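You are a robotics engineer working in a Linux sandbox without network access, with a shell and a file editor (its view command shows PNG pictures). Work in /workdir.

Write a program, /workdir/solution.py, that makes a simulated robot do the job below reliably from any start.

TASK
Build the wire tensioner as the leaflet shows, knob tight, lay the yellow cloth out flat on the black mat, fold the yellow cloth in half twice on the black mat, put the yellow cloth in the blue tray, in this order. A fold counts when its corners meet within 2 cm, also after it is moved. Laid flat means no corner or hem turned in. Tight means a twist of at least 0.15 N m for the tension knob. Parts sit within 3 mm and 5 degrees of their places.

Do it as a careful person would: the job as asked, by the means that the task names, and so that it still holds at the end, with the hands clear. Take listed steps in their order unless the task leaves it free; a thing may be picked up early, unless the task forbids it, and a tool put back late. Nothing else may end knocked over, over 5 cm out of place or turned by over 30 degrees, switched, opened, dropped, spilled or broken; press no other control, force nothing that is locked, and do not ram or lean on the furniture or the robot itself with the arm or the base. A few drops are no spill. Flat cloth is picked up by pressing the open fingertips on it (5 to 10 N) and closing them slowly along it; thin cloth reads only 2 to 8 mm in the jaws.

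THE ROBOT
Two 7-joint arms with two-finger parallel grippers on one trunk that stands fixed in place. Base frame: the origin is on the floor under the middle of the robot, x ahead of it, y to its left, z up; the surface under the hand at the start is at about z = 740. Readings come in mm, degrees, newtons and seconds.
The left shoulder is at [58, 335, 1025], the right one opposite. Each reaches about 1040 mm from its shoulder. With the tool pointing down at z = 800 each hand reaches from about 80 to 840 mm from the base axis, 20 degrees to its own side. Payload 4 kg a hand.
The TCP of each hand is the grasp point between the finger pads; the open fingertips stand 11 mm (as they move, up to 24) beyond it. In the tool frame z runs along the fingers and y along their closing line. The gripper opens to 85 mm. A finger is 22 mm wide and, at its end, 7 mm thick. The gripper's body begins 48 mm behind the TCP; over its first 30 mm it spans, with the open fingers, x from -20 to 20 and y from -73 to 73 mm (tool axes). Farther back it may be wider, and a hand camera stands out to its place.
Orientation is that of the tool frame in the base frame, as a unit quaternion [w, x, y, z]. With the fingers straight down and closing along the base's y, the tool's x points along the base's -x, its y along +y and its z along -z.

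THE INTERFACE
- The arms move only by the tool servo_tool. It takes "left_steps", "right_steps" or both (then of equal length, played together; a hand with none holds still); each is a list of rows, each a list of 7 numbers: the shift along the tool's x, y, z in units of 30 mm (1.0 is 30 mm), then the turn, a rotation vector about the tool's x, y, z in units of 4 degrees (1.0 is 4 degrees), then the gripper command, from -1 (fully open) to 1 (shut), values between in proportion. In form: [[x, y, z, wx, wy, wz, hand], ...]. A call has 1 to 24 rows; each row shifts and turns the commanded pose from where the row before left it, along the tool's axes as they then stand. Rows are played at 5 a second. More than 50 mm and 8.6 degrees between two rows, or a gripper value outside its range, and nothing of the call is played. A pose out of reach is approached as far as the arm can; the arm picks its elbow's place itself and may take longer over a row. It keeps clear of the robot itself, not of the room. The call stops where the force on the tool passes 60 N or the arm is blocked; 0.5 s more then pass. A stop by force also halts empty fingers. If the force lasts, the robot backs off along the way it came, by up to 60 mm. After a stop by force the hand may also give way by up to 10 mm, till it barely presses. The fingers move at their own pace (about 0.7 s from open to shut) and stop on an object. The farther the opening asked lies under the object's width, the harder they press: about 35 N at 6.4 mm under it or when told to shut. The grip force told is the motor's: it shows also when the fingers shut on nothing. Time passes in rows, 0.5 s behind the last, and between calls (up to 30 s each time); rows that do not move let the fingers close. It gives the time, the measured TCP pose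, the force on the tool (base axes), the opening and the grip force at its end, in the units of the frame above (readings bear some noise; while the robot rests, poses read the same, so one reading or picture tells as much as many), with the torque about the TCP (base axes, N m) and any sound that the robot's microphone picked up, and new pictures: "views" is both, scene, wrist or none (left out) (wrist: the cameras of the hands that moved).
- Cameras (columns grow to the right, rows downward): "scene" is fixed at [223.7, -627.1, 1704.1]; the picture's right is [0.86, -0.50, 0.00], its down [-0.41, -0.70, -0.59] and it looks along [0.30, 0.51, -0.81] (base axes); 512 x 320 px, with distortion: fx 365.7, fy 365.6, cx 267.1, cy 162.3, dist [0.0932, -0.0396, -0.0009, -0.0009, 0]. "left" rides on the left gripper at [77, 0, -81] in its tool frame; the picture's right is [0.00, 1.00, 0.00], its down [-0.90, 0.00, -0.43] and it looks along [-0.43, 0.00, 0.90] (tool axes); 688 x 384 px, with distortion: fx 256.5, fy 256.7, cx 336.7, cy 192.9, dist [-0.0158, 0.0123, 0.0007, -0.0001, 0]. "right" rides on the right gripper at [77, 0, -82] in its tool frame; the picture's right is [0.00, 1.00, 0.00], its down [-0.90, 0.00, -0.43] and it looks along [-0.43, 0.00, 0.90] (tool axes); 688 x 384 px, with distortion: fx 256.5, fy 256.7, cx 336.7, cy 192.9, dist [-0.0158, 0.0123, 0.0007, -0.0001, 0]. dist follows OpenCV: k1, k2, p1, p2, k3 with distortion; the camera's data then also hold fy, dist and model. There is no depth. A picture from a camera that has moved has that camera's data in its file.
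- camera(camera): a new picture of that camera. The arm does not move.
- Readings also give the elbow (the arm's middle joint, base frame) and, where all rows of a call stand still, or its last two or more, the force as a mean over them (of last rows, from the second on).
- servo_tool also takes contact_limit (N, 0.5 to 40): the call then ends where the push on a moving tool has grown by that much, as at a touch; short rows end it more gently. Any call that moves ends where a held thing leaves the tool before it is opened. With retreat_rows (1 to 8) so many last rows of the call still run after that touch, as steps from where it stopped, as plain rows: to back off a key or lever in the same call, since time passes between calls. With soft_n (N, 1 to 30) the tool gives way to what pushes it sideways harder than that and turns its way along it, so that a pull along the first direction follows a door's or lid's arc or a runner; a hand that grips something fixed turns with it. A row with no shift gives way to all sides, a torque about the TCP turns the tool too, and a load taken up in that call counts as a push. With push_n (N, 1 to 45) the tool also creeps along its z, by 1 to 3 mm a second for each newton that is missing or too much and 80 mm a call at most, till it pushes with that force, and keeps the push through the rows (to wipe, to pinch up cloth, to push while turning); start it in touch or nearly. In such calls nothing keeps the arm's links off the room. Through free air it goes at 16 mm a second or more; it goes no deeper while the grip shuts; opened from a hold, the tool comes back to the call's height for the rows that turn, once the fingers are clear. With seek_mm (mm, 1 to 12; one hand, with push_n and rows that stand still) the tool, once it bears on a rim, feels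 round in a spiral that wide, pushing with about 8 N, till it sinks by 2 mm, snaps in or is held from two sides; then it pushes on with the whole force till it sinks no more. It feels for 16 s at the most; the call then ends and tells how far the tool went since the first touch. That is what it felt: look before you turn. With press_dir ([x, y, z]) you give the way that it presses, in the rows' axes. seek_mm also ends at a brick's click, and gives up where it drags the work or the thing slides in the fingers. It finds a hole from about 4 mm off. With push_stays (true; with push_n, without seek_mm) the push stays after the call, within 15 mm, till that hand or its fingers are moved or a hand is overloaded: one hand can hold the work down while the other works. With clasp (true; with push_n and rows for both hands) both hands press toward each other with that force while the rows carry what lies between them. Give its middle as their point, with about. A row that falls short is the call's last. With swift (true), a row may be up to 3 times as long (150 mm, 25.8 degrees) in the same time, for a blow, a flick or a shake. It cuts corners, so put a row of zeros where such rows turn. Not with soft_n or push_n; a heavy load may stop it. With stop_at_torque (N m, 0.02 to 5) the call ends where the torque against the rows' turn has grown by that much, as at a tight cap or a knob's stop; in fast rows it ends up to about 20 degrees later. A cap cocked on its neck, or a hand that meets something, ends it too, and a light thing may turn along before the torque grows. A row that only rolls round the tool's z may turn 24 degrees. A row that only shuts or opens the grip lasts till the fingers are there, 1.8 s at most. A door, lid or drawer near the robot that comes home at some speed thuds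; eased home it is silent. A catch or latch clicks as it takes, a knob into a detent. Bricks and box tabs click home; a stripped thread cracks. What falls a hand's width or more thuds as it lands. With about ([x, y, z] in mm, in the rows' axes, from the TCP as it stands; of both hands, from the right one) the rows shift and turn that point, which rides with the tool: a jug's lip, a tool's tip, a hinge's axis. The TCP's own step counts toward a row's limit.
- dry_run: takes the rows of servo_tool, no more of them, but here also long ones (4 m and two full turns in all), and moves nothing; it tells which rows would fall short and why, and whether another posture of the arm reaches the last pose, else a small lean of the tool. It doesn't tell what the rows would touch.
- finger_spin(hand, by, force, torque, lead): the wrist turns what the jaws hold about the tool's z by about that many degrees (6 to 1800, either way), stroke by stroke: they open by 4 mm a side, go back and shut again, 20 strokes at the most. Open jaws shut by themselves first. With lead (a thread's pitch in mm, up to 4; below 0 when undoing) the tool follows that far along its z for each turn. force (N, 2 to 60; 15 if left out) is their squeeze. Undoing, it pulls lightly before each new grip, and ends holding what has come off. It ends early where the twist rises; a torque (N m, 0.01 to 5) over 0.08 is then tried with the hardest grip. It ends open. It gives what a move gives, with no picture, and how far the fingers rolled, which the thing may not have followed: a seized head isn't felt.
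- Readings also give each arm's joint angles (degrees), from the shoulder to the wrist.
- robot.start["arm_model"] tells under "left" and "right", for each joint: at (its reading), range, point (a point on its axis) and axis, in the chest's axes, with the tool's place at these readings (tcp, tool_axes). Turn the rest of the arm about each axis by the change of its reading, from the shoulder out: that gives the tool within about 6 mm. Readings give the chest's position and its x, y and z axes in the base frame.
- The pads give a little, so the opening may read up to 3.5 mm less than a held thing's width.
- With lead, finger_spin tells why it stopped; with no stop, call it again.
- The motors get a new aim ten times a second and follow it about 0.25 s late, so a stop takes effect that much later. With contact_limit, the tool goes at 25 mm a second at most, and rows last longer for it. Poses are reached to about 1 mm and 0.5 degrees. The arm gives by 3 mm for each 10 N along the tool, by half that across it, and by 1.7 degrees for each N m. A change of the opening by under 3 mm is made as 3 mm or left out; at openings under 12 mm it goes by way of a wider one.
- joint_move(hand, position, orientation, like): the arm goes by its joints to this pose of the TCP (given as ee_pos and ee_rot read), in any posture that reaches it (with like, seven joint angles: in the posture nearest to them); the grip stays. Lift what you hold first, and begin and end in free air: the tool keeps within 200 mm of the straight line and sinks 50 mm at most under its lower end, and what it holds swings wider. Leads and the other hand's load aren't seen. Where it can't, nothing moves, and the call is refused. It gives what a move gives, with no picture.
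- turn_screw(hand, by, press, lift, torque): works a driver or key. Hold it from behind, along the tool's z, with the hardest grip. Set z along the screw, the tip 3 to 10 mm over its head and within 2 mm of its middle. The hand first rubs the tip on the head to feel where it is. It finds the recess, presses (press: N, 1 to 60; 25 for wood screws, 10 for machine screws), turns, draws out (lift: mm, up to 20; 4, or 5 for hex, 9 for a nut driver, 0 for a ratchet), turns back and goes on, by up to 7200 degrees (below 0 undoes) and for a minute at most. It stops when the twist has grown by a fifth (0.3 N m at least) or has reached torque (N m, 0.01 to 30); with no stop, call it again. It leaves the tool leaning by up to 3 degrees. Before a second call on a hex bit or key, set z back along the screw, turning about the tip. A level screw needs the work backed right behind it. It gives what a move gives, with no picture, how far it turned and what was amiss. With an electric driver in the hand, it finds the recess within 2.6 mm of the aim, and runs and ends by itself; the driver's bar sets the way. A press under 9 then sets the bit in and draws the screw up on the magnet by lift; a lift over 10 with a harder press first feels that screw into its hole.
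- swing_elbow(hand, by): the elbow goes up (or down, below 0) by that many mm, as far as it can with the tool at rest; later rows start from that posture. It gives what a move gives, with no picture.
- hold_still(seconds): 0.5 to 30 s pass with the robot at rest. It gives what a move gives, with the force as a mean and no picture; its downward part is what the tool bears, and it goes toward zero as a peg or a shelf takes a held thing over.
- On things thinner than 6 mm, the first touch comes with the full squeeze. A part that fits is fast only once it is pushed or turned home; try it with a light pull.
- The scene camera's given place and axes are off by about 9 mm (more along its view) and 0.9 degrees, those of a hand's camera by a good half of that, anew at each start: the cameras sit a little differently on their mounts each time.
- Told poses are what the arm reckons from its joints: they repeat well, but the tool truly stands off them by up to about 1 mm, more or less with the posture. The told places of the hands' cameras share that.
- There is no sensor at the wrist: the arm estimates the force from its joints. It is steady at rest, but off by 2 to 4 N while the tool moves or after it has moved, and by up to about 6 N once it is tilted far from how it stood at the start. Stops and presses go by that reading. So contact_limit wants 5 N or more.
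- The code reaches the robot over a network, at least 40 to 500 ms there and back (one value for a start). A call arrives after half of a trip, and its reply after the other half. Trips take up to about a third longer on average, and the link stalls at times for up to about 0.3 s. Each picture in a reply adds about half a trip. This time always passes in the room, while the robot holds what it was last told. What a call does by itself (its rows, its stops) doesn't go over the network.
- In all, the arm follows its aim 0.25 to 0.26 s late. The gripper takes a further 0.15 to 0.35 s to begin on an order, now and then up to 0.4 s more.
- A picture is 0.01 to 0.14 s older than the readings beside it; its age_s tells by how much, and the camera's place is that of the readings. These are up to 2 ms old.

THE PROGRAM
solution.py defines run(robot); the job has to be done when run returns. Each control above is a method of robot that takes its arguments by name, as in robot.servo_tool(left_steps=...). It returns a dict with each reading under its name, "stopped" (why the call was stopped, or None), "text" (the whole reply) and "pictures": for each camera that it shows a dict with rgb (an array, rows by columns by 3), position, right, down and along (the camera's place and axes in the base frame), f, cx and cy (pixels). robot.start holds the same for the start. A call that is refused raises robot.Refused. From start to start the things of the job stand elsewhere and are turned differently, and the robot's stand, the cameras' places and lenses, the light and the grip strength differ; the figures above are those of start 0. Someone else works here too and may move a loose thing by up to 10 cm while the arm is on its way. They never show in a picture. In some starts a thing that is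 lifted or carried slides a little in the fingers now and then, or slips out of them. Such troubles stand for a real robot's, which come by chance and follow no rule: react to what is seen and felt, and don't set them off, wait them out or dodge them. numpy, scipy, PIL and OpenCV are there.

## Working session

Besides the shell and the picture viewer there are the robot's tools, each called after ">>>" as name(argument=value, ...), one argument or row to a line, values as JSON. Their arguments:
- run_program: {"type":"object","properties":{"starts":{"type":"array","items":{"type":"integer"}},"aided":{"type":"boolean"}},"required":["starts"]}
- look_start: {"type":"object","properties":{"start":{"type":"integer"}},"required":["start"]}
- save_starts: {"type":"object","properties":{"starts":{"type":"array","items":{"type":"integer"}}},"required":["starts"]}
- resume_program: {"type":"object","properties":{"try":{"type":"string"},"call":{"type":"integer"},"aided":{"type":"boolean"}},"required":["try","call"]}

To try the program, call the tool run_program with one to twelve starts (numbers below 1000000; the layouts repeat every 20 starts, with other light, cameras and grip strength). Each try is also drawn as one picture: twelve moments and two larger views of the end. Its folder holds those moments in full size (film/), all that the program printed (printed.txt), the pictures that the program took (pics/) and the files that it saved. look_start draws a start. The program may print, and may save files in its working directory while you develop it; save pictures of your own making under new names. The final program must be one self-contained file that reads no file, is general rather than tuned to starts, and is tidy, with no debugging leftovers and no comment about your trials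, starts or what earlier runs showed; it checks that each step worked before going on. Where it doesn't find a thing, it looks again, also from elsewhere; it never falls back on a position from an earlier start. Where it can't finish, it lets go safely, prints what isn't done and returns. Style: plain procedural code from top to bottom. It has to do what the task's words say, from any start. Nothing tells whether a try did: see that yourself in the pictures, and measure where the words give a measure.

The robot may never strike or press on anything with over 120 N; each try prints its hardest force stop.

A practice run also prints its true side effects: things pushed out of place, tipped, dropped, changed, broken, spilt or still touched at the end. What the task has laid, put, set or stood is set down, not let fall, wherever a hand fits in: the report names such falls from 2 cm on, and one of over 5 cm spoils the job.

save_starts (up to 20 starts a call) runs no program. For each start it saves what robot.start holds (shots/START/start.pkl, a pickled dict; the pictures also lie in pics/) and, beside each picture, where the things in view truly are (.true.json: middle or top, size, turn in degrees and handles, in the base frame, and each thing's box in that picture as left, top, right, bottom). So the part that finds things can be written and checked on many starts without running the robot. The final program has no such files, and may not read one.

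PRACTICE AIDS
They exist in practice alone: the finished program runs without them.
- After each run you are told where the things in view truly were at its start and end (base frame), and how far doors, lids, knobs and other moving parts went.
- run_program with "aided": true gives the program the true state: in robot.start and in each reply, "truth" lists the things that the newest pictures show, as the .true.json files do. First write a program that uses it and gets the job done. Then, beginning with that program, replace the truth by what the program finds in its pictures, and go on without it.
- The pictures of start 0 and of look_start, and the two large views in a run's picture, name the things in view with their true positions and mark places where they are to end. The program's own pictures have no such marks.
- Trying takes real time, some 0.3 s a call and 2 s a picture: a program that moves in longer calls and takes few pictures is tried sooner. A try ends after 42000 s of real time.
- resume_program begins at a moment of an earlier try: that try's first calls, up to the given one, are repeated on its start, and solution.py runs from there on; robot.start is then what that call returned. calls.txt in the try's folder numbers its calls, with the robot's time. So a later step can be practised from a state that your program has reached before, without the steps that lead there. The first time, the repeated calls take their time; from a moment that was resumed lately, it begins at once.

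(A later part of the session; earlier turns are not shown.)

```bash
cd /workdir/dev; cat p4*.py
```

```text
# ---------------------------------------------------------------- building the tensioner

def over_stud():
    """The TCP height at which a held part clears the stud."""
    return world["table"] + STUD_HEIGHT + 42


def remember(picture, centre, half):
    """Update the lists of loose parts and the foot's place from a picture."""
    world["foot"] = foot_in(picture, centre, half) or world["foot"]
    seen = parts_in(picture, centre, half)
    if world["foot"]:
        seen = [part for part in seen if distance(part["top"], world["foot"]["middle"]) > 30]
    world["parts"] = distinct(seen + world["parts"])
    return seen


def search_table(wide):
    """Look over the table beside the mat for the foot and the loose parts; if wide, over the mat and farther out too."""
    spots = [(-90, -250), (90, -250), (90, -430), (-90, -430)]
    if wide:
        spots = [(0, 100), (0, -80)] + spots[:3] + [(60, -580), (-120, -580)] + spots[3:]
    world["parts"], tall = [], []
    arm["right"]["grip"] = -1.0
    for spot in spots:
        xy = world["mat"]["middle"] + spot
        travel("right", viewing_pose(xy, world["table"] + 330, -90, 15), over_stud() + 60, step=48, within=15)
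        picture = shoot("right")
        remember(picture, xy + (0, -60), 300)
        rgb, valid, origin = top_view(picture, xy + (200, 0), 240, world["table"], 4.0)
        pale = valid & is_paper(rgb) & (rgb[..., 0] > rgb[..., 2])
        tall.append(origin + 4.0 * np.argwhere(opened(closed(pale, 3), 9))[::5])
    tall = np.vstack(tall)
    world["leaflet"] = tall[tall[:, 0] > world["mat"]["middle"][0] + 100]
    log("search", [(p["kind"], p["top"][:2].round().tolist(), round(p["score"], 2)) for p in world["parts"]], world["foot"], len(world["leaflet"]))


def room_for_hand(xy, yaw, gap, low_things, tall_things):
    """The least distance from the fingers to low things, and from the hand's body and camera to tall ones."""
    room = 40.0
    shapes = [(low_things, (0, 0), (11, gap / 2 + 9)), (tall_things, (0, 0), (22, gap / 2 + 38)),
              (tall_things, (0, 0), (42, 42)), (tall_things, (-65, 0), (35, 25))]
    for things, middle, half_sides in shapes:
        for points, radius in things:
            if len(points):
                offsets = np.atleast_2d(points)[:, :2] - xy[:2]
                local = np.column_stack([offsets @ heading(yaw), offsets @ heading(yaw + 90)]) - middle
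                beyond = np.abs(local) - half_sides
                outside = np.linalg.norm(np.maximum(beyond, 0), axis=1) + np.minimum(beyond.max(1), 0)
                room = min(room, outside.min() - radius)
    return room


def plate_points():
    foot = world["foot"]
    along, across = heading(foot["yaw"]), heading(foot["yaw"] + 90)
    return [foot["middle"] + a * along + b * across for a in np.linspace(-50, 50, 7) for b in np.linspace(-40, 40, 6)]


def foot_obstacles():
    """The foot's plate, and its stud and the two places where its eyelet may stand."""
    middle, along = world["foot"]["middle"], heading(world["foot"]["yaw"])
    return [(plate_points(), 2)], [([middle], 8), ([middle + 42 * along, middle - 42 * along], 0)]


def picking_yaw(part, gap):
    """The yaw that leaves the most room round the hand at this part; of equally good ones, one that needs little turning."""
    low, tall = foot_obstacles()
    if on_plate(part["top"]):
        low = [([world["foot"]["middle"]], HUB_RADIUS)]
    low += [([other["top"]], other["radius"]) for other in world["parts"] if distance(other["top"], part["top"]) > 15]
    tall.append((world["leaflet"], -25))
    target = stacking_yaw()
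    return max(wrist_yaws("right", part["top"], 0.0, 10.0),
               key=lambda yaw: min(room_for_hand(part["top"], yaw, gap, low, tall), 18) - 0.02 * abs(yaw - target))


def stacking_yaw():
    """A yaw that keeps the fingers off the foot's eyelet and the camera off the leaflet."""
    foot = world["foot"]
    options = [(yaw, off) for off in (-25, 0, 25) for yaw in wrist_yaws("right", foot["middle"], foot["yaw"] + off)]
    return max(options, key=lambda o: min(room_for_hand(foot["middle"], o[0], 55, [], [(world["leaflet"], -25)]), 25)
               - 0.05 * abs(o[0] + 80) - 0.15 * abs(o[1]))[0]


def inspect_part(part, gap):
    """Look at a part from straight above. Returns it as now seen, with the yaw to take it at, or None if it is gone."""
    for _ in range(3):
        yaw = picking_yaw(part, gap)
        travel("right", viewing_pose(part["top"][:2] - 10 * heading(yaw), over_stud() + 81, yaw), over_stud())
        world["parts"] = [other for other in world["parts"] if distance(other["top"], part["top"]) > 25]
        seen = [other for other in remember(shoot("right"), part["top"], 150) if other["kind"] == part["kind"]]
        if not seen:
            return None
        before, part = part, min(seen, key=lambda other: distance(other["top"], part["top"]))
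        if distance(part["top"], before["top"]) < 15:
            return dict(part, yaw=yaw)
    return None


def holding(kind):
    """Whether the right hand presses on something as wide as this part."""
    shape = PARTS[kind]
    return -min(shape["squeeze"] - 1, 6) < arm["right"]["gap"] - 2 * shape["radius"] < 3 and arm["right"]["squeeze"] > 2


def rim_seen(picture, kind, top):
    """Whether the picture shows the rim of such a part round this point."""
    found, _, quality = fit_circle(picture, top, PARTS[kind]["radius"], 2.0, 0.0)
    log("rim", kind, found - top, quality)
    return quality > 0.52


def take_part(part, gap):
    """Grip a part low down by its rim and lift it. Returns where its top's middle lies in the tool frame, or None."""
    shape = PARTS[part["kind"]]
    floor = part["top"][2] - shape["height"]
    grasp = pose_at(part["top"], floor + 1.5 + tip_reach(2 * shape["radius"] - 2), part["yaw"])
    travel("right", pose_at(grasp, grasp[2] + shape["height"] + 6, grasp[3]), over_stud(), within=1.5)
    held = None
    if rim_seen(shoot("right"), part["kind"], part["top"]):
        lower("right", grasp, 5, 9)
        if arm["right"]["pose"][2] < grasp[2] + 2.5:
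            set_jaws({"right": 2 * shape["radius"] - shape["squeeze"]})
            pose = arm["right"]["pose"]
            log("gripped", part["kind"], arm["right"]["gap"], arm["right"]["squeeze"], pose - grasp, arm["right"]["force"])
            held = axes_of(pose).T @ (part["top"] - pose[:3]) * [1, 0, 1]
    if held is not None and holding(part["kind"]):
        go("right", at_height("right", grasp[2] + 12), step=12, within=8)
    else:
        set_jaws({"right": gap})
    go("right", at_height("right", over_stud()))
    return held if holding(part["kind"]) else None


def fetch(kind):
    """Find a part of this kind and pick it up. Returns where its top's middle lies in the tool frame."""
    gap = 2 * PARTS[kind]["radius"] + 16
    searches = 0
    for _ in range(10):
        known = [part for part in world["parts"] if part["kind"] == kind]
        if not known:
            if searches == 2:
                break
            search_table(wide=searches > 0)
            searches += 1
            continue
        arm["right"]["grip"] = grip_for(gap)
        part = inspect_part(known[0], gap)
        held = take_part(part, gap) if part else None
        if held is not None:
            world["parts"] = [other for other in world["parts"] if distance(other["top"], part["top"]) > 15]
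            return held
    raise Trouble("the %s could not be found and picked up" % kind)


def stud_in(picture):
    """Keep the stud's top and direction from a picture taken straight above it. Returns whether it was seen."""
    foot = world["foot"]
    under = [surface_under(point) for point in plate_points()]
    floor = np.mean([np.mean(under), np.max(under)])
    base, _, sure = fit_circle(picture, with_z(foot["middle"], floor + HUB_HEIGHT), HUB_RADIUS, 3.0, 0.0)
    base = base if sure > 0.5 else with_z(foot["middle"], base[2])
    fits = [fit_circle(picture, with_z(base[:2] + shift, floor + STUD_HEIGHT), STUD_RADIUS, 1.5, 0.5)
            for shift in [np.zeros(2), *(2.8 * heading(np.arange(0, 360, 60)).T)]]
    top, _, quality = max(fits, key=lambda fit: fit[2])
    log("stud", foot["middle"], base, sure, top, quality, np.ptp(under))
    world["stud"] = top
    world["axis"] = unit(top - base) if np.ptp(under) else np.array([0.0, 0.0, 1.0])
    return quality > 0.55


def locate_stud():
    """Look at the stud from straight above. Returns the picture."""
    for attempt in range(6):
        aim, yaw = world["foot"]["middle"], stacking_yaw()
        travel("right", viewing_pose(aim - (9 - 3 * attempt) * heading(yaw), over_stud() + 81, yaw), over_stud())
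        picture = shoot("right")
        foot = foot_in(picture, aim, 190)
        if foot is None:
            go("right", viewing_pose(aim - 40 * heading(yaw), world["table"] + 340, yaw, 10), within=15)
            world["foot"] = foot_in(shoot("right"), aim, 260) or world["foot"]
            continue
        world["foot"] = foot
        if distance(foot["middle"], aim) < 6 and stud_in(picture):
            return picture
    raise Trouble("the stud of the tensioner's foot was not found")


def foot_in_place(picture):
    """Whether what this picture shows of the foot's plate lies where the plate was last seen."""
    green, origin = green_in(picture, world["foot"]["middle"], 130)
    depths = within_rectangle(origin + np.argwhere(largest(green)), world["foot"])
    log("in place", len(depths), (depths < -3).sum())
    return len(depths) > 1500 and np.mean(depths < -4) < 0.02


def held_as_seen(picture, kind, held):
    """Where the held part's underside lies in the tool frame, by where this picture shows its rim and its hole."""
    shape, axes, tcp = PARTS[kind], axes_of(picture["pose"]), picture["pose"][:3]
    bevel = tcp + axes @ (held + [0, 0, 0.9])
    rgb, valid, origin = top_view(picture, bevel, 30, bevel[2], 0.5)
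    field = edge_field(rgb, np.ones_like(valid), 1.2)
    field /= np.abs(field) + 0.3
    score = ring_response(field, 2 * shape["radius"]) + ring_response(field, 2 * shape["hole"])
    shifts = (with_z(origin + 0.5 * np.moveaxis(np.indices(score.shape), 0, -1), bevel[2]) - bevel) @ axes
    score *= (np.abs(shifts[..., 0]) < 9) & (np.abs(shifts[..., 1]) < 2.5)
    shift = shifts[np.unravel_index(score.argmax(), score.shape)] * [1, 1, 0]
    log("in hand", held, shift, score.max(), arm["right"]["gap"])
    trust = 0.0 if score.max() < 0.7 else 0.5 if np.linalg.norm(shift) < 2 else 1.0
    return held + trust * shift + [0, 0, shape["height"]]


def pose_on_stud(point, depth, yaw):
    """The pose, with the tool along the stud, that puts a point of the tool frame this far down the stud's axis."""
    axis = world["axis"]
    pose = pose_at((0, 0), 0, yaw, lean_toward(-axis, np.degrees(np.arccos(min(axis[2], 1.0)))))
    pose[:3] = world["stud"] - depth * axis - axes_of(pose) @ point
    return pose


def depth_on_stud(point):
    pose = arm["right"]["pose"]
    return float((world["stud"] - pose[:3] - axes_of(pose) @ point) @ world["axis"])


def bring_over_stud(kind, held):
    """Hold the part just over the stud. Returns the middle of its underside in the tool frame, or None if it is lost."""
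    for _ in range(4):
        picture = locate_stud() if holding(kind) else None
        if not holding(kind):
            return None
        under, yaw = held_as_seen(picture, kind, held), picture["pose"][3]
        go("right", pose_on_stud(under, -14, yaw), pose_on_stud(under, -6, yaw), within=0.7)
        picture = shoot("right")
        if holding(kind) and foot_in_place(picture):
            under = (under + held_as_seen(picture, kind, held)) / 2
            go("right", pose_on_stud(under, -4, yaw), within=0.6)
            return under
    raise Trouble("the %s could not be brought over the stud" % kind)


def thread_on(kind, held, seat):
    """Slide the held part down the stud, whose top stands seat above the stack, till it rests there or the palm is near."""
    for _ in range(4):
        under = bring_over_stud(kind, held)
        if under is None:
            return
        yaw = arm["right"]["pose"][3]
        touched = lower("right", pose_on_stud(under, min(8, seat - 1.5), yaw), 2, 6)
        log("enter", touched, depth_on_stud(under), arm["right"]["force"])
        if touched and holding(kind) and depth_on_stud(under) < 3:
            hold("right", 5, push_n=8, seek_mm=4)
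            log("seek", depth_on_stud(under))
            under[:2] = (axes_of(arm["right"]["pose"]).T @ (world["stud"] - arm["right"]["pose"][:3]))[:2]
        if depth_on_stud(under) > 3 and holding(kind):
            goal = min(seat + 1.5, PALM_ROOM + under[2])
            touched = lower("right", pose_on_stud(under, goal, yaw), 5, 14)
            log("down", touched, depth_on_stud(under), seat, arm["right"]["force"])
            if depth_on_stud(under) > goal - 8 or not holding(kind):
                return
        go("right", at_height("right", over_stud()))
    raise Trouble("the %s does not go down the stud" % kind)


def on_stack(kind, seat):
    """Let go, rise and see whether such a part now lies on the stack."""
    set_jaws({"right": 2 * PARTS[kind]["radius"] + 14})
    log("opened", arm["right"]["torque"][2])
    go("right", at_height("right", over_stud()))
    top = world["stud"] - (seat - PARTS[kind]["height"]) * world["axis"]
    for turn in (0, 180):
        yaw = wrist_yaws("right", top, arm["right"]["pose"][3] + turn, 360)[:1] or [arm["right"]["pose"][3]]
        go("right", pose_at(top, over_stud(), yaw[0]))
        if rim_seen(shoot("right"), kind, top):
            return True
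    return False


def stroke_left():
    """How far the right wrist can still turn clockwise."""
    return arm["right"]["pose"][3] - middle_yaw("right", arm["right"]["pose"]) + 125


def turn_knob(angle, step, **options):
    """Turn the held knob, pressing on it so that the foot stays put. Returns whether it met a twist, and how far it went."""
    before = arm["right"]["pose"][3]
    stopped = roll("right", angle, step, push_n=10, **options)
    world["knob turned"] += before - arm["right"]["pose"][3]
    log("stroke", bool(stopped), round(before - arm["right"]["pose"][3]), round(world["knob turned"]), arm["right"]["pose"][:3], arm["right"]["force"], arm["right"]["torque"][2])
    return bool(stopped), before - arm["right"]["pose"][3]


def stack_part(kind, seat):
    """Put a part of this kind on the stud, whose top stands seat above where the part comes to rest."""
    for _ in range(5):
        thread_on(kind, fetch(kind), seat)
        world["knob turned"] = 0.0
        if kind == KNOB and holding(kind):
            turn_knob(np.clip(stroke_left(), 24, 240), 12, stop_at_torque=0.45)
        if on_stack(kind, seat):
            return
    raise Trouble("the %s is not on the stud" % kind)


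def grip_knob(seat):
    """Take the knob afresh where it now stands on the stud, the wrist wound back for a full stroke. Returns the hand's height."""
    depth = min(THREAD_START + THREAD_PITCH * world["knob turned"] / 360, seat)
    under = np.array([0.0, 0.0, tip_reach(31) + 0.5])
    yaw = middle_yaw("right", world["stud"]) + 115
    set_jaws({"right": 2 * PARTS[KNOB]["radius"] + 14})
    if yaw - arm["right"]["pose"][3] > 10:
        roll("right", arm["right"]["pose"][3] - yaw, 23)
    pose = pose_on_stud(under, depth, yaw)
    go("right", pose_at(pose, arm["right"]["pose"][2], yaw, pose[4:]), within=1.5)
    lower("right", pose, 5, 9)
    set_jaws({"right": 0})
    log("knob", arm["right"]["pose"] - pose, arm["right"]["gap"], arm["right"]["force"], arm["right"]["torque"][2])
    if not holding(KNOB):
        raise Trouble("the knob could not be gripped on the stud")
    return arm["right"]["pose"][2]


def tighten_knob(seat):
    """Screw the knob down till it clearly resists with more than the twist asked for.

    The wrist feels that twist; where the grip is too weak to give it, the fingers slip round the knob and sink down it."""
    full_travel = 360 * (seat - THREAD_START) / THREAD_PITCH
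    met, signs, level = False, 0, grip_knob(seat)
    for _ in range(90):
        near_seat = world["knob turned"] > full_travel - 300
        if world["knob turned"] > full_travel + 720:
            break
        if stroke_left() < 55:
            level = grip_knob(seat)
        if met and near_seat:
            met, went = turn_knob(24, 3, stop_at_torque=0.3)
            seated = met and went < 12
        else:
            met = turn_knob(min(stroke_left() - 25, 72 if near_seat else 240), 12, stop_at_torque=0.3 if near_seat else 0.45)[0]
            seated = False
        slipped = near_seat and arm["right"]["pose"][2] < level - 9
        if seated and not slipped:
            turn_knob(18, 2)
        if seated or slipped:
            loaded = arm["right"]["torque"][2]
            set_jaws({"right": 2 * PARTS[KNOB]["radius"] + 14})
            twist = loaded - arm["right"]["torque"][2]
            signs += 2 if twist > 0.27 else 1 if twist > 0.18 or slipped else 0
            log("twist", twist, slipped, signs)
            if signs >= 2 and on_stack(KNOB, seat):
                log(DBG["truth"].get(KNOB), DBG["truth"].get("tensioner foot"))
                return
            level = grip_knob(seat)
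    raise Trouble("the knob is not tight")


def build_tensioner():
    search_table(wide=False)
    if world["foot"] is None:
        search_table(wide=True)
    if world["foot"] is None:
        raise Trouble("the tensioner's foot was not found")
    seat = STUD_HEIGHT - HUB_HEIGHT
    for kind in LEAFLET_ORDER:
        stack_part(kind, seat)
        seat -= PARTS[kind]["height"]
    stack_part(KNOB, THREAD_START)
    tighten_knob(seat)
    park("right")
```

```bash
cd /workdir/dev; cat p5*.py; cat p8_job.py; cat mk.sh go.sh c35.py
```

```text
# ---------------------------------------------------------------- seeing the cloth

LONG_SIDE, SHORT_SIDE = 340.0, 300.0


def yellow_in(picture, centre, half, z):
    """Where a top view shows the cloth's colour, where it is valid, and the place of each of its pixels."""
    rgb, valid, origin = top_view(picture, centre, half, z)
    places = origin + np.moveaxis(np.indices(valid.shape), 0, -1)
    red, green, blue = np.moveaxis(blur(rgb, 0.7) + 4, -1, 0)
    wood = world["wood"] + 4
    yellower = green - blue * wood[1] / wood[2]
    yellow = (yellower > 0.08 * green) & (ndimage.maximum_filter(yellower, 5) > 0.2 * green) & (green - blue > 15)
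    warm = (red - blue > 0.25 * red) & (red - blue > 15) & (within_rectangle(places, world["mat"]) > 5)
    past_blur = red - blue > 0.35 * ndimage.maximum_filter(red - blue, 5)
    return (yellow | warm) & past_blur & (red > green) & valid, valid, places


def cloth_in(pictures, centre, half, height=1.0):
    """The outline of the cloth, each spot taken from the nearest camera that sees it; None if there is hardly any."""
    yellow, nearest = False, np.inf
    for picture in pictures:
        seen, valid, places = yellow_in(picture, centre, half, world["mat_z"] + height)
        away = np.where(valid, np.linalg.norm(places - picture["position"][:2], axis=-1), np.inf)
        yellow, nearest = np.where(away < nearest, seen, yellow), np.minimum(away, nearest)
    patch = largest(closed(opened(yellow, 1), 3))
    return outline_of(patch, places[0, 0]) if patch.sum() > 2500 else None


def area_of(outline):
    return cv2.contourArea(np.float32(outline))


def outline_of(patch, origin):
    """Points a millimetre apart round a patch, anticlockwise."""
    points = max(cv2.findContours(np.uint8(patch), cv2.RETR_EXTERNAL, cv2.CHAIN_APPROX_NONE)[0], key=len)[:, 0, ::-1]
    points = ndimage.gaussian_filter1d(points + origin, 1.5, axis=0, mode="wrap")
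    if cv2.contourArea(np.float32(points), oriented=True) < 0:
        points = points[::-1]
    points = np.vstack([points, points[:1]])
    run = np.append(0, np.cumsum(np.linalg.norm(np.diff(points, axis=0), axis=1)))
    return np.column_stack([np.interp(np.arange(0, run[-1], 1.0), run, points[:, k]) for k in (0, 1)])


def tips_of(outline):
    """The outline's pointed places, each with how much it looks like a corner of the cloth lying flat (0 to 1)."""
    ahead, behind = np.roll(outline, -22, 0) - outline, np.roll(outline, 22, 0) - outline
    angles = np.degrees(np.angle((behind @ [1, 1j]) / (ahead @ [1, 1j]))) % 360
    tips = []
    for index in np.flatnonzero((angles < 130) & (angles == ndimage.minimum_filter1d(angles, 45, mode="wrap"))):
        sides, middles, crooked = [], [], 0.0
        for way in (1, -1):
            points = outline.take(index + way * np.arange(5, 45), 0, mode="wrap")
            _, spread, axes = np.linalg.svd(points - points.mean(0), full_matrices=False)
            sides.append(axes[0] * np.sign(axes[0] @ (points[-1] - points[0])))
            middles.append(points.mean(0))
            crooked += spread[1] / np.sqrt(len(points))
        angle = (bearing(sides[1]) - bearing(sides[0])) % 360
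        run = np.linalg.lstsq(np.column_stack([sides[0], -sides[1]]), middles[1] - middles[0], rcond=None)[0]
        blunt = np.linalg.norm(outline - middles[0] - run[0] * sides[0], axis=1).min()
        doubt = (max(angle - 95, 0) / 15) ** 2 + (max(80 - angle, 0) / 50) ** 2 + (max(blunt - 2, 0) / 8) ** 2 + (crooked / 3) ** 2
        tips.append({"at": outline[index], "index": index, "angle": angle, "blunt": blunt, "score": 1 / (1 + doubt),
                     "inward": unit(unit(ahead[index]) + unit(behind[index]))})
    return tips


def stretch_of(outline, first, last):
    """The outline from one tip on to another."""
    return outline.take(first["index"] + np.arange((last["index"] - first["index"]) % len(outline) + 1), 0, mode="wrap")


def inward_of(stretch):
    """The direction from a stretch of outline into the cloth."""
    return heading(bearing(stretch[-1] - stretch[0]) + 90)


def corners_of(outline):
    """The four outermost points of an outline that is taken for a rectangle: near right, far right, far left, near left."""
    angle = wrap(cv2.minAreaRect(np.float32(outline))[2], 90)
    return np.array([outline[np.argmax(outline @ heading(angle - 135 + 90 * k))] for k in range(4)])


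def sides_of(outline):
    """The distances between those corners: right, far, left and near side."""
    corners = corners_of(outline)
    return np.linalg.norm(np.roll(corners, -1, 0) - corners, axis=1)


def full_sides(outline):
    """The cloth's own depth and width as it lies."""
    sides = sides_of(outline)
    return np.array((LONG_SIDE, SHORT_SIDE) if sides[0] + sides[2] > sides[1] + sides[3] else (SHORT_SIDE, LONG_SIDE))


def corners_show(outline, blunt):
    """Whether all four corners are square and no blunter than this."""
    tips = [tip for tip in tips_of(outline) if 65 < tip["angle"] < 112 and tip["blunt"] < blunt]
    return all(any(distance(tip["at"], corner) < 8 for tip in tips) for corner in corners_of(outline))


def outward_at(corners, k):
    return -unit(unit(corners[k - 1] - corners[k]) + unit(corners[k - 3] - corners[k]))


def corner_end(outline, near, outward):
    """The middle of the outline's end in this direction near a place, and how much of a square corner is missing there."""
    away = np.linalg.norm(outline - near, axis=1)
    points, side = outline[away < away.min() + 60], heading(bearing(outward) + 90)
    reach = (points @ outward).max()
    across = points[points @ outward > reach - 7] @ side
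    return reach * outward + (across.min() + across.max()) / 2 * side, np.ptp(across) / 2 - 7


def deepest_dent(outline):
    """How far the outline draws in from the lines between its corners."""
    frame = np.float32(corners_of(outline))
    return max(cv2.pointPolygonTest(frame, (float(x), float(y)), True) for x, y in outline[::3])


def lies_flat(outline):
    """Whether the outline is that of the whole cloth, with every corner and every hem out."""
    lacking = np.tile(full_sides(outline), 2) - sides_of(outline)
    log("flat?", lacking, corners_show(outline, 6), round(deepest_dent(outline), 1), round(area_of(outline) / LONG_SIDE / SHORT_SIDE, 3), [round(t["blunt"], 1) for t in tips_of(outline)])
    return (corners_show(outline, 7) and lacking.max() < 12 and deepest_dent(outline) < 13
            and area_of(outline) > 0.955 * LONG_SIDE * SHORT_SIDE)


def on_mat(outline):
    return within_rectangle(outline, world["mat"]).min() > -2


def look_at_mat():
    """Look down on the mat with both hands. Returns the cloth's outline, or None."""
    poses = {}
    for hand in HANDS:
        arm[hand]["grip"] = -1.0
        xy = (min(world["mat"]["middle"][0], 560), world["mat"]["middle"][1] + 10 + 100 * SIDE[hand])
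        poses[hand] = viewing_pose(xy, world["table"] + 380, 90 * SIDE[hand], 10)
    if not cross_over(poses, over_stud(), step=48, within=15) or any(map(contorted, HANDS)):
        for hand in HANDS:
            park(hand)
        cross_over(poses, over_stud(), step=48, within=15)
    return cloth_in([shoot(hand) for hand in HANDS], world["mat"]["middle"], 330)


# ---------------------------------------------------------------- the job

ATTEMPTS = 10


def after(step, outline):
    """Do a step on the cloth and set down what is still held if it fails. Returns the cloth's outline on the mat."""
    if not step(outline):
        log("FAIL", step.__name__)
        let_go()
    return look_at_mat()


def fold_twice(outline):
    """Fold the flat cloth twice. Returns its outline, or None if a fold has come out badly."""
    outline = square_up(outline)
    if outline is None or not lies_flat(outline):
        return None
    outline = after(first_fold, outline)
    peek("FOLD1", outline)
    for _ in range(3):
        if not is_strip(outline):
            break
        outline = after(second_fold, outline)
        peek("FOLD2", outline)
        if is_packet(outline):
            return outline
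    return None


def lies_in_tray():
    """Whether the cloth lies folded on the tray's floor."""
    tray, picture = find_tray()
    outline = cloth_in([picture], tray["middle"], 200, 4)
    peek("TRAY", outline)
    log("inside", outline is not None and round(within_rectangle(outline, tray).min()))
    return is_packet(outline) and within_rectangle(outline, tray).min() > 0 and truly_met()


def put_away(outline):
    """Move the folded cloth into the tray. Returns whether it lies there, still folded."""
    for _ in range(3):
        if put_in_tray(outline):
            return lies_in_tray()
        log("FAIL tray")
        let_go()
        outline = look_at_mat()
        peek("AGAIN", outline)
        if not is_packet(outline):
            break
    return False


def do_job(left_to_do):
    """Do the steps in their order, and keep the list of those that are not done."""
    survey()
    build_tensioner()
    del left_to_do[0]
    log("BUILT")
    fetch_cloth()
    cloth_steps = list(left_to_do)
    for _ in range(ATTEMPTS):
        left_to_do[:] = cloth_steps
        outline = lay_flat()
        log("FLAT")
        del left_to_do[0]
        outline = fold_twice(outline)
        if outline is not None and put_away(outline):
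            left_to_do.clear()
            return
    raise Trouble("the cloth's corners did not stay together")


def run(robot):
    global bot
    bot = robot
    begin(robot)
    note(robot.start)
    note_cameras(robot.start)
    left_to_do = ["build the tensioner", "lay the cloth out flat", "fold the cloth twice", "put the cloth in the tray"]
    try:
        do_job(left_to_do)
    except (Trouble, robot.Refused) as reason:
        print("Not done: %s (%s)." % (", ".join(left_to_do), reason))
        log("TROUBLE", reason)
        let_go()
    for hand in HANDS:
        park(hand)
    log("DONE", left_to_do)
#!/bin/bash
cd /workdir/dev; cat p[0-9]*.py dbg.py "$@" > ../solution.py; python3 -m py_compile ../solution.py; date
#!/bin/bash
# go.sh cN.py 'python line'
cd /workdir/dev; echo "$2" > v.py; ./mk.sh cl.py state.py $1 v.py
ROUNDS, ATTEMPTS = 22, 2
```

```bash
cd /workdir/dev; cat p6*.py
```

```text
# ---------------------------------------------------------------- handling the cloth

PINCH_GAP, PINCH_INSET, PINCH_FORCE = 48.0, 12, 9.0
ROUNDS = 60
EAR = 6, (16, 28, -25)


def pinch_from(place, direction, share=1.0, gap=PINCH_GAP):
    """A pinch with one fingertip at this place and the other a gap away; share is how much of the way the first one sweeps."""
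    return {"at": place + gap / 2 * unit(direction), "line": bearing(direction), "gap": gap, "share": share}


def pinch_along_hem(stretch, inward):
    """A pinch that gathers the corner at the start of a stretch of outline along its hem."""
    along = unit(stretch[PINCH_INSET + 48] - stretch[PINCH_INSET])
    return pinch_from(stretch[PINCH_INSET] + 9 * unit(inward - along * (inward @ along)), along)


def pinch_across_tip(outline, index, gap=PINCH_GAP):
    """A pinch that takes a point of the outline from both sides."""
    before, after = outline.take([index - 35, index + 35], 0, mode="wrap")
    across = unit(after - before)
    inward = heading(bearing(across) + 90)
    middle = (before + after) / 2
    middle = middle + max(20 - (middle - outline[index]) @ inward, 0) * inward
    return pinch_from(middle - gap / 2 * across, across, 0.5, gap)


def room_at(xy, yaw, gap):
    """The least distance from a hand that works on the mat here to the things that stand round it."""
    low, tall = foot_obstacles()
    return room_for_hand(xy, yaw, gap, low + [(world["rims"], 8)], tall + [(world["leaflet"], -35)])


def fit_hand(hand, pinch, turn, goal):
    """The pinch with a yaw at which this hand can make it and then bring it, turned by so much, to the goal; or None."""
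    options = []
    for yaw in np.arange(-540, 540, 180) + (pinch["line"] + 90) % 180:
        strain = max(abs(yaw - middle_yaw(hand, pinch["at"])), abs(yaw + turn - middle_yaw(hand, goal)))
        room = room_at(pinch["at"], yaw, pinch["gap"])
        if strain < 163 and room > 4 and reaches(hand, tip_pose(hand, pinch["at"], 0, yaw, level=True)):
            room = min(room, *(room_at(goal + (x, 0), yaw + turn, pinch["gap"]) for x in (-40, 0, 40)))
            options.append((strain + 4 * max(25 - room, 0), yaw))
    return dict(pinch, yaw=min(options)[1]) if options else None


def sweep_jaws(pinches, opening, force):
    """Shut or open the jaws slowly with the fingertips pressed on the cloth, each finger going its share of the way."""
    steps = {}
    for hand, pinch in pinches.items():
        shares = np.concatenate([np.zeros(3), np.linspace(0, 1, 12), [1]])
        gaps = (pinch["gap"] + 6) * shares if opening else pinch["gap"] * (1 - shares)
        drift = (pinch["share"] - 0.5) * np.sign(heading(pinch["line"]) @ heading(pinch["yaw"] + 90))
        steps[hand + "_steps"] = [[0.0, float(drift * (before - gap) / 30), 0.0, 0.0, 0.0, 0.0, grip_for(gap)]
                                  for before, gap in zip(gaps, gaps[1:])]
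        arm[hand]["grip"] = grip_for(gaps[-1])
    if note(bot.servo_tool(**steps, push_n=force))["stopped"]:
        set_jaws({hand: pinch["gap"] * opening for hand, pinch in pinches.items()}, 5)


def fingertips(hand):
    """The place over which the hand's shut fingertips stand."""
    return (arm[hand]["pose"][:3] + tip_reach(0) * axes_of(arm[hand]["pose"])[:, 2])[:2]


def gripping(hands):
    return all(0.6 < arm[hand]["gap"] < 30 for hand in hands)


def hover(pinches, height):
    for hand, pinch in pinches.items():
        arm[hand]["grip"] = grip_for(pinch["gap"])
    poses = {hand: tip_pose(hand, pinch["at"], height, pinch["yaw"], level=True) for hand, pinch in pinches.items()}
    return cross_over(poses, over_stud(), step=48)


def pinch_up(pinches, above=28):
    """Press the open fingertips on the cloth and shut them along it. Returns whether every hand has hold of it."""
    if not hover(pinches, above):
        log("hover missed", [(arm[h]["pose"], pinches[h]) for h in pinches])
        return False
    follow({hand: [tip_pose(hand, pinch["at"], 1, pinch["yaw"], level=True)] for hand, pinch in pinches.items()}, 5, contact_limit=8)
    sweep_jaws(pinches, False, PINCH_FORCE)
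    log("pinched", [(h, arm[h]["gap"], arm[h]["pose"].round()) for h in pinches])
    return gripping(pinches)


def finger_pose(xy, height, gap, yaw, lean, toward):
    """The pose with the inner edge of the fingertip that lies toward this side this high over a place."""
    pose = pose_at(xy, world["mat_z"] + height, yaw, lean)
    axes = axes_of(pose)
    pose[:3] -= tip_reach(gap) * axes[:, 2] + gap / 2 * axes[:, 1] * np.sign(axes[:2, 1] @ toward)
    return pose


def work_jaws(hand, pose_for, gaps, **options):
    """Take the jaws from the first of these openings through the others, the hand moving as the poses that go with them do."""
    arm[hand]["grip"] = grip_for(gaps[-1])
    rows = [row_between(pose_for(before), pose_for(gap), grip_for(gap)) for before, gap in zip(gaps, gaps[1:])]
    if note(bot.servo_tool(**{hand + "_steps": rows}, **options))["stopped"]:
        set_jaws({hand: gaps[-1]})


def take_folded_edge(hand, spot, inward, yaw, first, layers):
    """Set one fingertip on a spot of the cloth and sweep the folded edge up against it with the other. Returns whether it is held.

    The hand leans just so much that the one finger bears the load while the other skims the mat."""
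    def pose_for(gap, height=0.0):
        return finger_pose(spot, height, gap, yaw, lean_toward(inward, min(np.degrees(0.9 * layers / (gap + 7)), 10)), inward)

    arm[hand]["grip"] = grip_for(first)
    if not travel(hand, pose_for(first, 40), over_stud(), step=48):
        return False
    lower(hand, pose_for(first, 2), 5, 8)
    work_jaws(hand, pose_for, [first] * 3 + list(np.linspace(first, 0, 15)) + [0], push_n=8)
    log("edge", arm[hand]["gap"]); shoot(hand, "edge")
    return gripping([hand])


def carry(stations, step, holders=None):
    """Take the held cloth through these stations, each a pose for every hand.

    Returns whether the hands, or the holders among them, have come to the last one and still hold it."""
    hands = list(stations[0])
    for attempt in range(5):
        follow({hand: [poses[hand] for poses in stations] for hand in hands}, step)
        misses = [max(miss(hand, poses[hand]) for hand in hands) for poses in stations]
        if misses[-1] < 10 or not gripping(holders or hands):
            break
        log("short", [(stations[-1][h].round(), arm[h]["pose"].round(), arm[h]["joints"].round()) for h in hands], DBG["reply"]["text"].split("time_s")[0][:200])
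        stations = stations[min(np.argmin(misses) + attempt % 2, len(stations) - 1):]
    return gripping(holders or hands) and misses[-1] < 25


def let_go():
    """Set down on the mat whatever the hands still hold, and open them."""
    holders = [hand for hand in HANDS if gripping([hand])]
    if len(holders) == 1 and arm[holders[0]]["pose"][2] > world["mat_z"] + 50:
        hand = holders[0]
        other = HANDS[hand == "left"]
        park(other)
        drape(hand, arm[hand]["pose"][3], arm[hand]["pose"][2] - world["mat_z"])
    elif holders:
        follow({hand: [tip_pose(hand, arm[hand]["pose"], 8, arm[hand]["pose"][3])] for hand in holders}, 20, contact_limit=8)
    set_jaws({hand: 60 for hand in HANDS})


# ---------------------------------------------------------------- laying the cloth out flat

def drape_line(hand):
    """Where this hand ends when it drapes the cloth across the mat, and the direction in which it goes."""
    middle = world["mat"]["middle"]
    return np.array([min(middle[0] + 150, 700), middle[1] + 10 + 130 * SIDE[hand]]), heading(38 * SIDE[hand])


def drape(hand, yaw, length):
    """Let the cloth hang from one hand and trail it out over the mat, so that its lowest corner ends up showing."""
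    end, way = drape_line(hand)
    run = min(length + 110, 500)
    here = arm[hand]["pose"]
    lifted = [tip_pose(hand, here, 150, here[3]), tip_pose(hand, (here[:2] + end - run * way) / 2, length, (here[3] + yaw) / 2)]
    lifted = [pose for pose in lifted if pose[2] > here[2]]
    stations = [(run, length), (run - 45, length - 25), (45, 45), (0, 6)]
    carry([{hand: pose} for pose in lifted + [tip_pose(hand, end - back * way, height, yaw) for back, height in stations]], 35)
    world["last held"] = [end]
    set_jaws({hand: 50})


def heap_in(picture, centre, half):
    """The outline of the heap of cloth in this picture, or None."""
    outline = cloth_in([picture], centre, half, 20)
    return outline if outline is not None and area_of(outline) > 6000 else None


def note_rims(picture):
    """Add the pale or blue things that stand beside the mat to those that the fingers keep off."""
    rgb, valid, origin = top_view(picture, world["mat"]["middle"] + (120, 220), 320, world["table"] + 35, 3.0)
    points = origin + 3.0 * np.argwhere(valid & (rgb[..., 2] > 0.75 * rgb[..., 0] + 10))
    on_table = on_level(picture, project(picture, with_z(points, world["table"] + 35)), world["table"])
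    world["rims"] = np.vstack([world["rims"], points[within_rectangle(on_table, world["mat"]) < -8]])


def find_heap():
    """Look over the table for the cloth. Returns the hand on its side, and its outline."""
    for hand, y in (("left", 340), ("left", 120), ("left", 540), ("right", -150), ("right", -400)):
        xy = np.array([min(world["mat"]["middle"][0], 540), world["mat"]["middle"][1] + y])
        arm[hand]["grip"] = -1.0
        park(HANDS[hand == "left"])
        travel(hand, viewing_pose(xy, world["table"] + 440, 90 * SIDE[hand], 10), over_stud(), step=48, within=15)
        picture = shoot(hand)
        note_rims(picture)
        heap = heap_in(picture, xy + (80, 0), 400)
        if heap is not None:
            return hand, heap
    raise Trouble("the yellow cloth was not found")


def corner_pinch(hand, heap, inset):
    """Look from straight above at the heap's near corner on the mat's side. Returns a pinch on it, or None."""
    which = 0 if hand == "left" else 3
    for _ in range(4):
        corner = corners_of(heap)[which]
        yaw = wrist_yaws(hand, corner, bearing(heap.mean(0) - corner) + 90 * SIDE[hand], 360.0) or [180 * SIDE[hand]]
        travel(hand, viewing_pose(corner, world["table"] + 270, yaw[0], 15), over_stud(), step=48, within=15)
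        heap = heap_in(shoot(hand), corner, 300)
        if heap is None:
            return None
        corners = corners_of(heap)
        if distance(corners[which], corner) < 20:
            inward = unit(corners[which - 2] - corners[which])
            pinch = pinch_from(corners[which] + inset * inward, inward, gap=38)
            return dict(pinch, yaw=yaw[0] + wrap(pinch["line"] + 90 - yaw[0], 180))
    return None


def fetch_cloth():
    """Pinch the heap by a corner and tow it out over the mat, so that the hems beside that corner come to lie straight."""
    for attempt in range(8):
        hand, heap = find_heap()
        pinch = corner_pinch(hand, heap, 20 + 7 * attempt)
        if pinch is None:
            continue
        if pinch_up({hand: pinch}, 60):
            start = pinch["at"]
            end = np.array([min(world["mat"]["middle"][0] + 20, 560), world["mat"]["middle"][1] - 150 * SIDE[hand]])
            turn = wrap(bearing(start - end) - pinch["line"])
            stations = ((0, 60), (0.12, 130), (0.55, 130), (0.9, 40), (1, 6))
            if carry([{hand: tip_pose(hand, start + share * (end - start), height, pinch["yaw"] + min(2 * share, 1) * turn)}
                      for share, height in stations], 25):
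                set_jaws({hand: 50})
                return
        let_go()
    raise Trouble("the yellow cloth could not be picked up")


def cloth_middle(depth, width, way):
    """Where the middle of a cloth this deep and wide should lie: on the mat, with room ahead of the hem that is held."""
    mat = world["mat"]
    play = np.maximum((mat["sides"] - (depth, width)) / 2 - 16, 0)
    wanted = (min(mat["middle"][0] + way * (150 - depth / 2), 560), max(mat["middle"][1] + 15, 30))
    return np.clip(wanted, mat["middle"] - play, mat["middle"] + play)


def plan_spread(pinches, inward, depth, ridges=False):
    """Share two pinches out between the hands, so that the cloth, which lies inward of them, can be laid along x; or None.

    With ridges, the pinches gather the cloth along the direction in which it is laid."""
    for first, second in sorted((pinches, pinches[::-1]), key=lambda pair: -pair[0]["at"][1]):
        turn = wrap(90 - bearing(first["at"] - second["at"]))
        way = -np.sign(heading(bearing(inward) + turn)[0])
        middle = cloth_middle(depth, LONG_SIDE + SHORT_SIDE - depth, way) if depth >= SHORT_SIDE else cloth_middle(360, 400, 0)
        fitted = {hand: fit_hand(hand, pinch, turn, middle + (way * (depth / 2 - 30), 150 * SIDE[hand]))
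                  for hand, pinch in zip(HANDS, (first, second))}
        if abs(turn) < 115 and all(fitted.values()):
            return {"pinches": fitted, "turn": turn, "way": way, "middle": middle, "depth": depth, "ridges": ridges}
    return None


def pair_poses(middle, half, turn, height, yaws, level=False, lean=(0.0, 0.0)):
    """Poses for both hands, half this far to either side of a middle; unturned, the left one lies toward +y."""
    return {hand: tip_pose(hand, middle + half * heading(turn + 90 * SIDE[hand]), height, yaws[hand] + turn, level, lean) for hand in HANDS}


def held_pair():
    """The middle between both hands' fingertips, half their distance, how far the pair is turned, and their yaws if it were not."""
    left, right = map(fingertips, HANDS)
    turn = wrap(bearing(left - right) - 90)
    return (left + right) / 2, distance(left, right) / 2, turn, {hand: arm[hand]["pose"][3] - turn for hand in HANDS}


def lift_pair(goal, goal_turn, height, taut):
    """Raise the cloth between both hands and bring it, hanging free, over the goal. Returns whether they still hold it.

    If it slips from one hand before it has left the mat, the other lays it back."""
    middle, half, turn, yaws = held_pair()
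    via = (middle + world["mat"]["middle"]) / 2 if distance(middle, goal) > 150 else middle
    count, lying = int(abs(goal_turn - turn) // 25) + 1, pair_poses(middle, half, turn, 6, yaws)
    half += taut
    stations = [pair_poses((middle + via) / 2, half, turn, 0.45 * height, yaws), pair_poses(via, half, turn, height, yaws)]
    for share in np.arange(1, count + 1) / count:
        stations.append(pair_poses(via + share * (goal - via), half, turn + share * (goal_turn - turn), height, yaws))
    if carry(stations, 35):
        return True
    if arm["left"]["pose"][2] < world["mat_z"] + 0.85 * height:
        follow({hand: [lying[hand]] for hand in HANDS}, 25)
    return False


def draw_taut(height, longest):
    """Draw the hands apart, at most this far, till the cloth pulls. Returns half the distance at which it is just taut."""
    middle, half, turn, yaws = held_pair()
    if 2 * half < longest:
        follow({hand: [pose] for hand, pose in pair_poses(middle, longest / 2, turn, height, yaws).items()}, 4, contact_limit=5)
    log("taut", round(half), round(held_pair()[1]), round(longest / 2), [(arm[h]["force"][1], arm[h]["gap"]) for h in HANDS])
    return max(held_pair()[1] - 8, half)


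def spread(job):
    """Lift the cloth by two pinches, touch it down on a shallow slope and trail it out over the mat.

    Returns whether it was held by the ends of a diagonal."""
    pinches, depth, ridges, forward = job["pinches"], job["depth"], job["ridges"], np.array([job["way"], 0.0])
    limit = 175 if job["way"] > 0 else world["mat"]["middle"][0] + 222
    start = job["middle"] - min(job["way"] * (job["middle"][0] - limit), depth / 2 + 110) * forward
    hanging = depth - PINCH_GAP - 7 if ridges else min(depth + 31, LONG_SIDE - 9)
    taut = np.clip((LONG_SIDE + SHORT_SIDE - depth - 14 - distance(*(pinch["at"] for pinch in pinches.values()))) / 2, 0, 20)
    if not (pinch_up(pinches) and lift_pair(start, 0, hanging + 16, taut if ridges else 0)):
        let_go()
        return False
    _, half, _, yaws = held_pair()
    if ridges:
        yaws = {hand: yaw + wrap(90 - yaw, 180) for hand, yaw in yaws.items()}
    else:
        beyond = sum(PINCH_INSET + PINCH_GAP if pinch["share"] == 1 else 22 for pinch in pinches.values())
        half = draw_taut(hanging + 16, np.hypot(LONG_SIDE, SHORT_SIDE) - beyond - 30)
        depth = 240 if 2 * half + beyond > 385 else LONG_SIDE if 2 * half + beyond < 318 else SHORT_SIDE
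        hanging = depth - 9
        log("span", round(2 * half + beyond), job["depth"], depth)
    end = job["middle"] + (hanging - depth / 2) * forward
    while half > 80 and min(room_at(end - back * forward + (0, SIDE[hand] * half), yaws[hand], PINCH_GAP)
                            for hand in HANDS for back in (0, 50)) < 6:
        half -= 10

    def poses(stations):
        return [pair_poses(end - back * forward, half, 0, height, yaws, height < 50, lean_toward(forward, lean))
                for back, height, lean in stations]

    run = distance(start, end)
    trailing = poses([(run, hanging + 16, 0), (0.9 * hanging + 0.1 * run, hanging - 14, 0), (55, 45, 0), (0, 28, 0)])
    landing = poses([(0, 24, 25), (4, 7, 25), (7, 5, 12), (7, 4, 0)] if ridges else [(-4, 3, 0)])
    if not (carry(trailing, 25) and carry(landing, 8)):
        let_go()
        return False
    sweep_jaws(pinches, True, 3)
    world["last held"] = [end + (depth - hanging) * forward + (0, SIDE[hand] * half) for hand in HANDS]
    return depth < SHORT_SIDE


def press_and_draw(spots, shifts):
    """Press each hand's shut fingers on a spot of the cloth and draw it along the mat."""
    pinches = {hand: fit_hand(hand, {"at": spots[hand], "line": bearing(shifts[hand]), "gap": 0}, 0, spots[hand] + shifts[hand])
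               for hand in HANDS}
    if all(pinches.values()) and hover(pinches, 28):
        follow({hand: [tip_pose(hand, spots[hand], 1, pinches[hand]["yaw"], level=True)] for hand in HANDS}, 5, contact_limit=8)
        paths = {hand: [arm[hand]["pose"]] * 3 + [arm[hand]["pose"] + np.pad(shifts[hand], (0, 4))] for hand in HANDS}
        follow(paths, 4, push_n=6)
    else: log("hover missed in draw", pinches)


def pull_hem(outline, far):
    """Press the shut fingers on both corners of the far or the near hem and draw the slack out of the cloth."""
    corners = corners_of(outline)
    ends = corners[[2, 1]] if far else corners[[3, 0]]
    across = unit(ends[0] - ends[1])
    outward = heading(bearing(across) + (-90 if far else 90))
    lacking = np.maximum(np.tile(full_sides(outline), 2) - sides_of(outline) - 4, 0)
    room = world["mat"]["sides"][0] / 2 - ((ends - world["mat"]["middle"]) @ outward).max()
    overhang = max(8 - within_rectangle(corners[[3, 0]] if far else corners[[2, 1]], world["mat"]).min(), 0)
    pull = np.clip(lacking[::2].max() + 25 + overhang, 8, max(room - 10, 8)) * outward
    widen = min(lacking[1 if far else 3] / 2 + 2, 15) * across
    spots = {hand: end - 11 * outward - 14 * SIDE[hand] * across for hand, end in zip(HANDS, ends)}
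    press_and_draw(spots, {hand: pull + SIDE[hand] * widen for hand in HANDS})


def just_held(tip):
    return any(distance(tip["at"], place) < 75 for place in world["last held"])


def hem_spread(outline, tips):
    """The spread by the stretch of outline that looks most like a whole hem, or None."""
    jobs = []
    wide_open = area_of(outline) > 0.7 * LONG_SIDE * SHORT_SIDE
    for first in tips:
        for last in tips:
            stretch = stretch_of(outline, first, last)
            chord = distance(first["at"], last["at"])
            if not (170 < chord < LONG_SIDE + 15 and len(stretch) < min(1.6 * chord, LONG_SIDE + 40)):
                continue
            inward = inward_of(stretch)
            length = min((LONG_SIDE, SHORT_SIDE), key=lambda side: abs(side - len(stretch) + 3))
            bulge = -((stretch - stretch[0]) @ inward).min()
            score = 1 / (1 + ((length - len(stretch)) / 50) ** 2 + (bulge / 25) ** 2)
            ridges = wide_open and chord > length - 45 and all(65 < tip["angle"] < 115 and tip["blunt"] < 10 for tip in (first, last))
            pinches = []
            for tip, way in ((first, 1), (last, -1)):
                score *= np.sqrt(tip["score"]) * (0.65 if just_held(tip) else 1.0)
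                hem, side = (outline.take(tip["index"] + sense * np.arange(70), 0, mode="wrap") for sense in (way, -way))
                if ridges:
                    pinches.append(pinch_along_hem(side, hem[-1] - hem[0]))
                elif distance(hem[60], side[60]) < 62:
                    pinches.append(pinch_across_tip(outline, tip["index"]))
                else:
                    pinches.append(pinch_along_hem(hem, inward))
            job = plan_spread(pinches, inward, LONG_SIDE + SHORT_SIDE - length, ridges)
            if job:
                jobs.append(dict(job, score=score * (1 - abs(job["turn"]) / 1000)))
    return max(jobs, key=lambda job: job["score"], default=None)


def diagonal_spread(outline):
    """The spread by the two ends of the cloth if it lies stretched out from corner to corner, or None."""
    apart = np.linalg.norm(outline[::3, None] - outline[None, ::3], axis=-1)
    ends = 3 * np.array(np.unravel_index(apart.argmax(), apart.shape))
    if apart.max() < 365:
        return None
    across = heading(bearing(outline[ends[0]] - outline[ends[1]]) + 90)
    pinches = [pinch_across_tip(outline, end) for end in ends]
    return plan_spread(pinches, across * -np.sign(across[0]), 240) or plan_spread(pinches, across * np.sign(across[0]), 240)


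def drape_by_tip(outline, tips, skip):
    """Drape the cloth from one of its tips, the most corner-like but for so many. Returns whether a hand could get at one."""
    tips = [tip for tip in tips if not just_held(tip)] or tips
    tips = sorted(tips, key=lambda tip: -tip["score"])
    for tip in tips[skip % len(tips):] + tips if tips else []:
        for hand in HANDS:
            end, way = drape_line(hand)
            turn = wrap(bearing(-way) - bearing(tip["inward"]))
            pinch = fit_hand(hand, pinch_across_tip(outline, tip["index"]), turn, end)
            if pinch:
                park(HANDS[hand == "left"])
                if pinch_up({hand: pinch}):
                    drape(hand, pinch["yaw"] + turn, 440)
                else:
                    let_go()
                return True
    return False


def is_ear(missing):
    return 6.5 < missing < 30


def shows_ear(outline):
    corners = corners_of(outline)
    return any(is_ear(corner_end(outline, corners[k], outward_at(corners, k))[1]) for k in range(4))


def ears_of(outline):
    """Look at each corner from just outside it. Returns those that are turned in: hand, place, outward direction, depth."""
    corners, ears = corners_of(outline), []
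    for pair in ((2, 1), (3, 0)):
        for hand in HANDS:
            arm[hand]["grip"] = -1.0
        cross_over({hand: viewing_pose(corners[k] + 40 * outward_at(corners, k), world["table"] + 260, 90 * SIDE[hand], 20)
                    for hand, k in zip(HANDS, pair)}, over_stud(), step=48, within=15)
        for hand, k in zip(HANDS, pair):
            seen, outward = cloth_in([shoot(hand)], corners[k], 110), outward_at(corners, k)
            end, missing = corner_end(outline if seen is None else seen, corners[k], outward)
            tear("corner", k, end, outward, missing)
            if is_ear(missing):
                ears.append((hand, end - max(12 - missing, 0) * outward, outward, max(missing, 12)))
    return ears


def nip_ear(hand, spot, yaw, height):
    """Shut the jaws just clear of the cloth, on a tip that stands up from it. Returns whether they hold a single layer."""
    arm[hand]["grip"] = grip_for(56)
    go(hand, tip_pose(hand, spot, 40, yaw, level=True))
    go(hand, tip_pose(hand, spot, height, yaw, level=True), step=8, within=0.8)
    set_jaws({hand: 0}, 12)
    hold(hand, 2)
    log("nip", arm[hand]["gap"])
    return 0.6 < arm[hand]["gap"] < 2.1


def bend_back(hand, hinge, outward, depth):
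    """Straighten a corner's tip that stays turned in, by bending it as far the other way.

    A tip that lies underneath is first brought to the top by turning the whole corner over."""
    pinch = fit_hand(hand, {"at": hinge, "line": bearing(outward), "gap": 56}, 0, hinge - 135 * outward)
    park(HANDS[hand == "left"])
    if pinch is None or not hover({hand: pinch}, 40):
        log("no room for ear")
        return
    yaw = pinch["yaw"]

    def along(*stations):
        return carry([{hand: tip_pose(hand, hinge - back * outward, height, yaw, lean=lean_toward(outward, lean))}
                      for back, height, lean in stations], 10)

    def let_fall(toward):
        work_jaws(hand, lambda gap: finger_pose(hinge, 0, gap, yaw, arm[hand]["pose"][4:], -toward), [0, 15, 30, 45, 45])
        go(hand, at_height(hand, arm[hand]["pose"][2] + 35), step=10)

    if nip_ear(hand, hinge, yaw, 3.5):
        along((10, 25, 0), (45, 42, 0), (85, 20, 0), (92, EAR[0], 0))
        tsee("over", hand)
        along((80, 28, 0), (45, 42, -10), EAR[1])
    else:
        set_jaws({hand: 56})
        if take_folded_edge(hand, hinge - (depth + 10) * outward, -outward, yaw, depth + 24, 1):
            along((depth + 25, 30, 0), (depth + 54, 36, 0), (depth + 98, 8, 0))
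            let_fall(-outward)
            if nip_ear(hand, hinge - (2 * depth + 109) * outward, yaw, 5) or gripping([hand]):
                along((110, 35, 0), (55, 45, 0), (8, 20, 0), (0, 4, 0))
    let_fall(outward)


def lay_flat():
    """Work the cloth open on the mat till it lies flat. Returns its outline.

    Draped from a corner it shows the opposite one; spread by both it is a triangle; spread by a hem it opens."""
    best_share, stalls, drapes, bends, triangle, pulls = 0.0, 0, 0, 0, False, []
    for _ in range(ROUNDS):
        outline = look_at_mat()
        tlog("VIEW")
        if outline is None or np.mean(within_rectangle(outline, world["mat"]) > -25) < 0.5:
            fetch_cloth()
            continue
        share = area_of(outline) / LONG_SIDE / SHORT_SIDE
        if share > 0.8: log("true", *flatness())
        ears = ears_of(outline) if share > 0.87 and bends < 3 and (lies_flat(outline) or shows_ear(outline)) else []
        for ear in ears:
            bend_back(*ear)
        if ears:
            bends, pulls = bends + 1, pulls or [False, True]
            continue
        if share > 0.8 and lies_flat(outline) and on_mat(outline):
            return outline
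        if share > 0.8 and pulls and corners_show(outline, 9):
            log("pull", pulls)
            pull_hem(outline, pulls.pop())
            continue
        stalls = 0 if share > best_share + 0.02 else stalls + 1
        best_share = max(best_share, share)
        tips = tips_of(outline)
        hem = hem_spread(outline, tips)
        diagonal = None if triangle or share > 0.6 else diagonal_spread(outline)
        least = 0.03 if triangle or share > 0.6 else 0.6 if diagonal else 0.4
        job = hem if hem and hem["score"] > least else diagonal
        log("choice", round(share, 2), stalls, hem and round(hem["score"], 2), bool(diagonal), job and (job is hem, round(job["turn"]), job["way"], job["depth"], job["ridges"]))
        if job and stalls < (8 if share > 0.8 else 3):
            triangle, bends, pulls = spread(job), 0, [job["way"] < 0, job["way"] > 0]
            continue
        if not drape_by_tip(outline, tips, drapes // 3):
            fetch_cloth()
        best_share, stalls, drapes, triangle, pulls = 0.0, 0, drapes + 1, False, []
    raise Trouble("the cloth does not lie flat")
```

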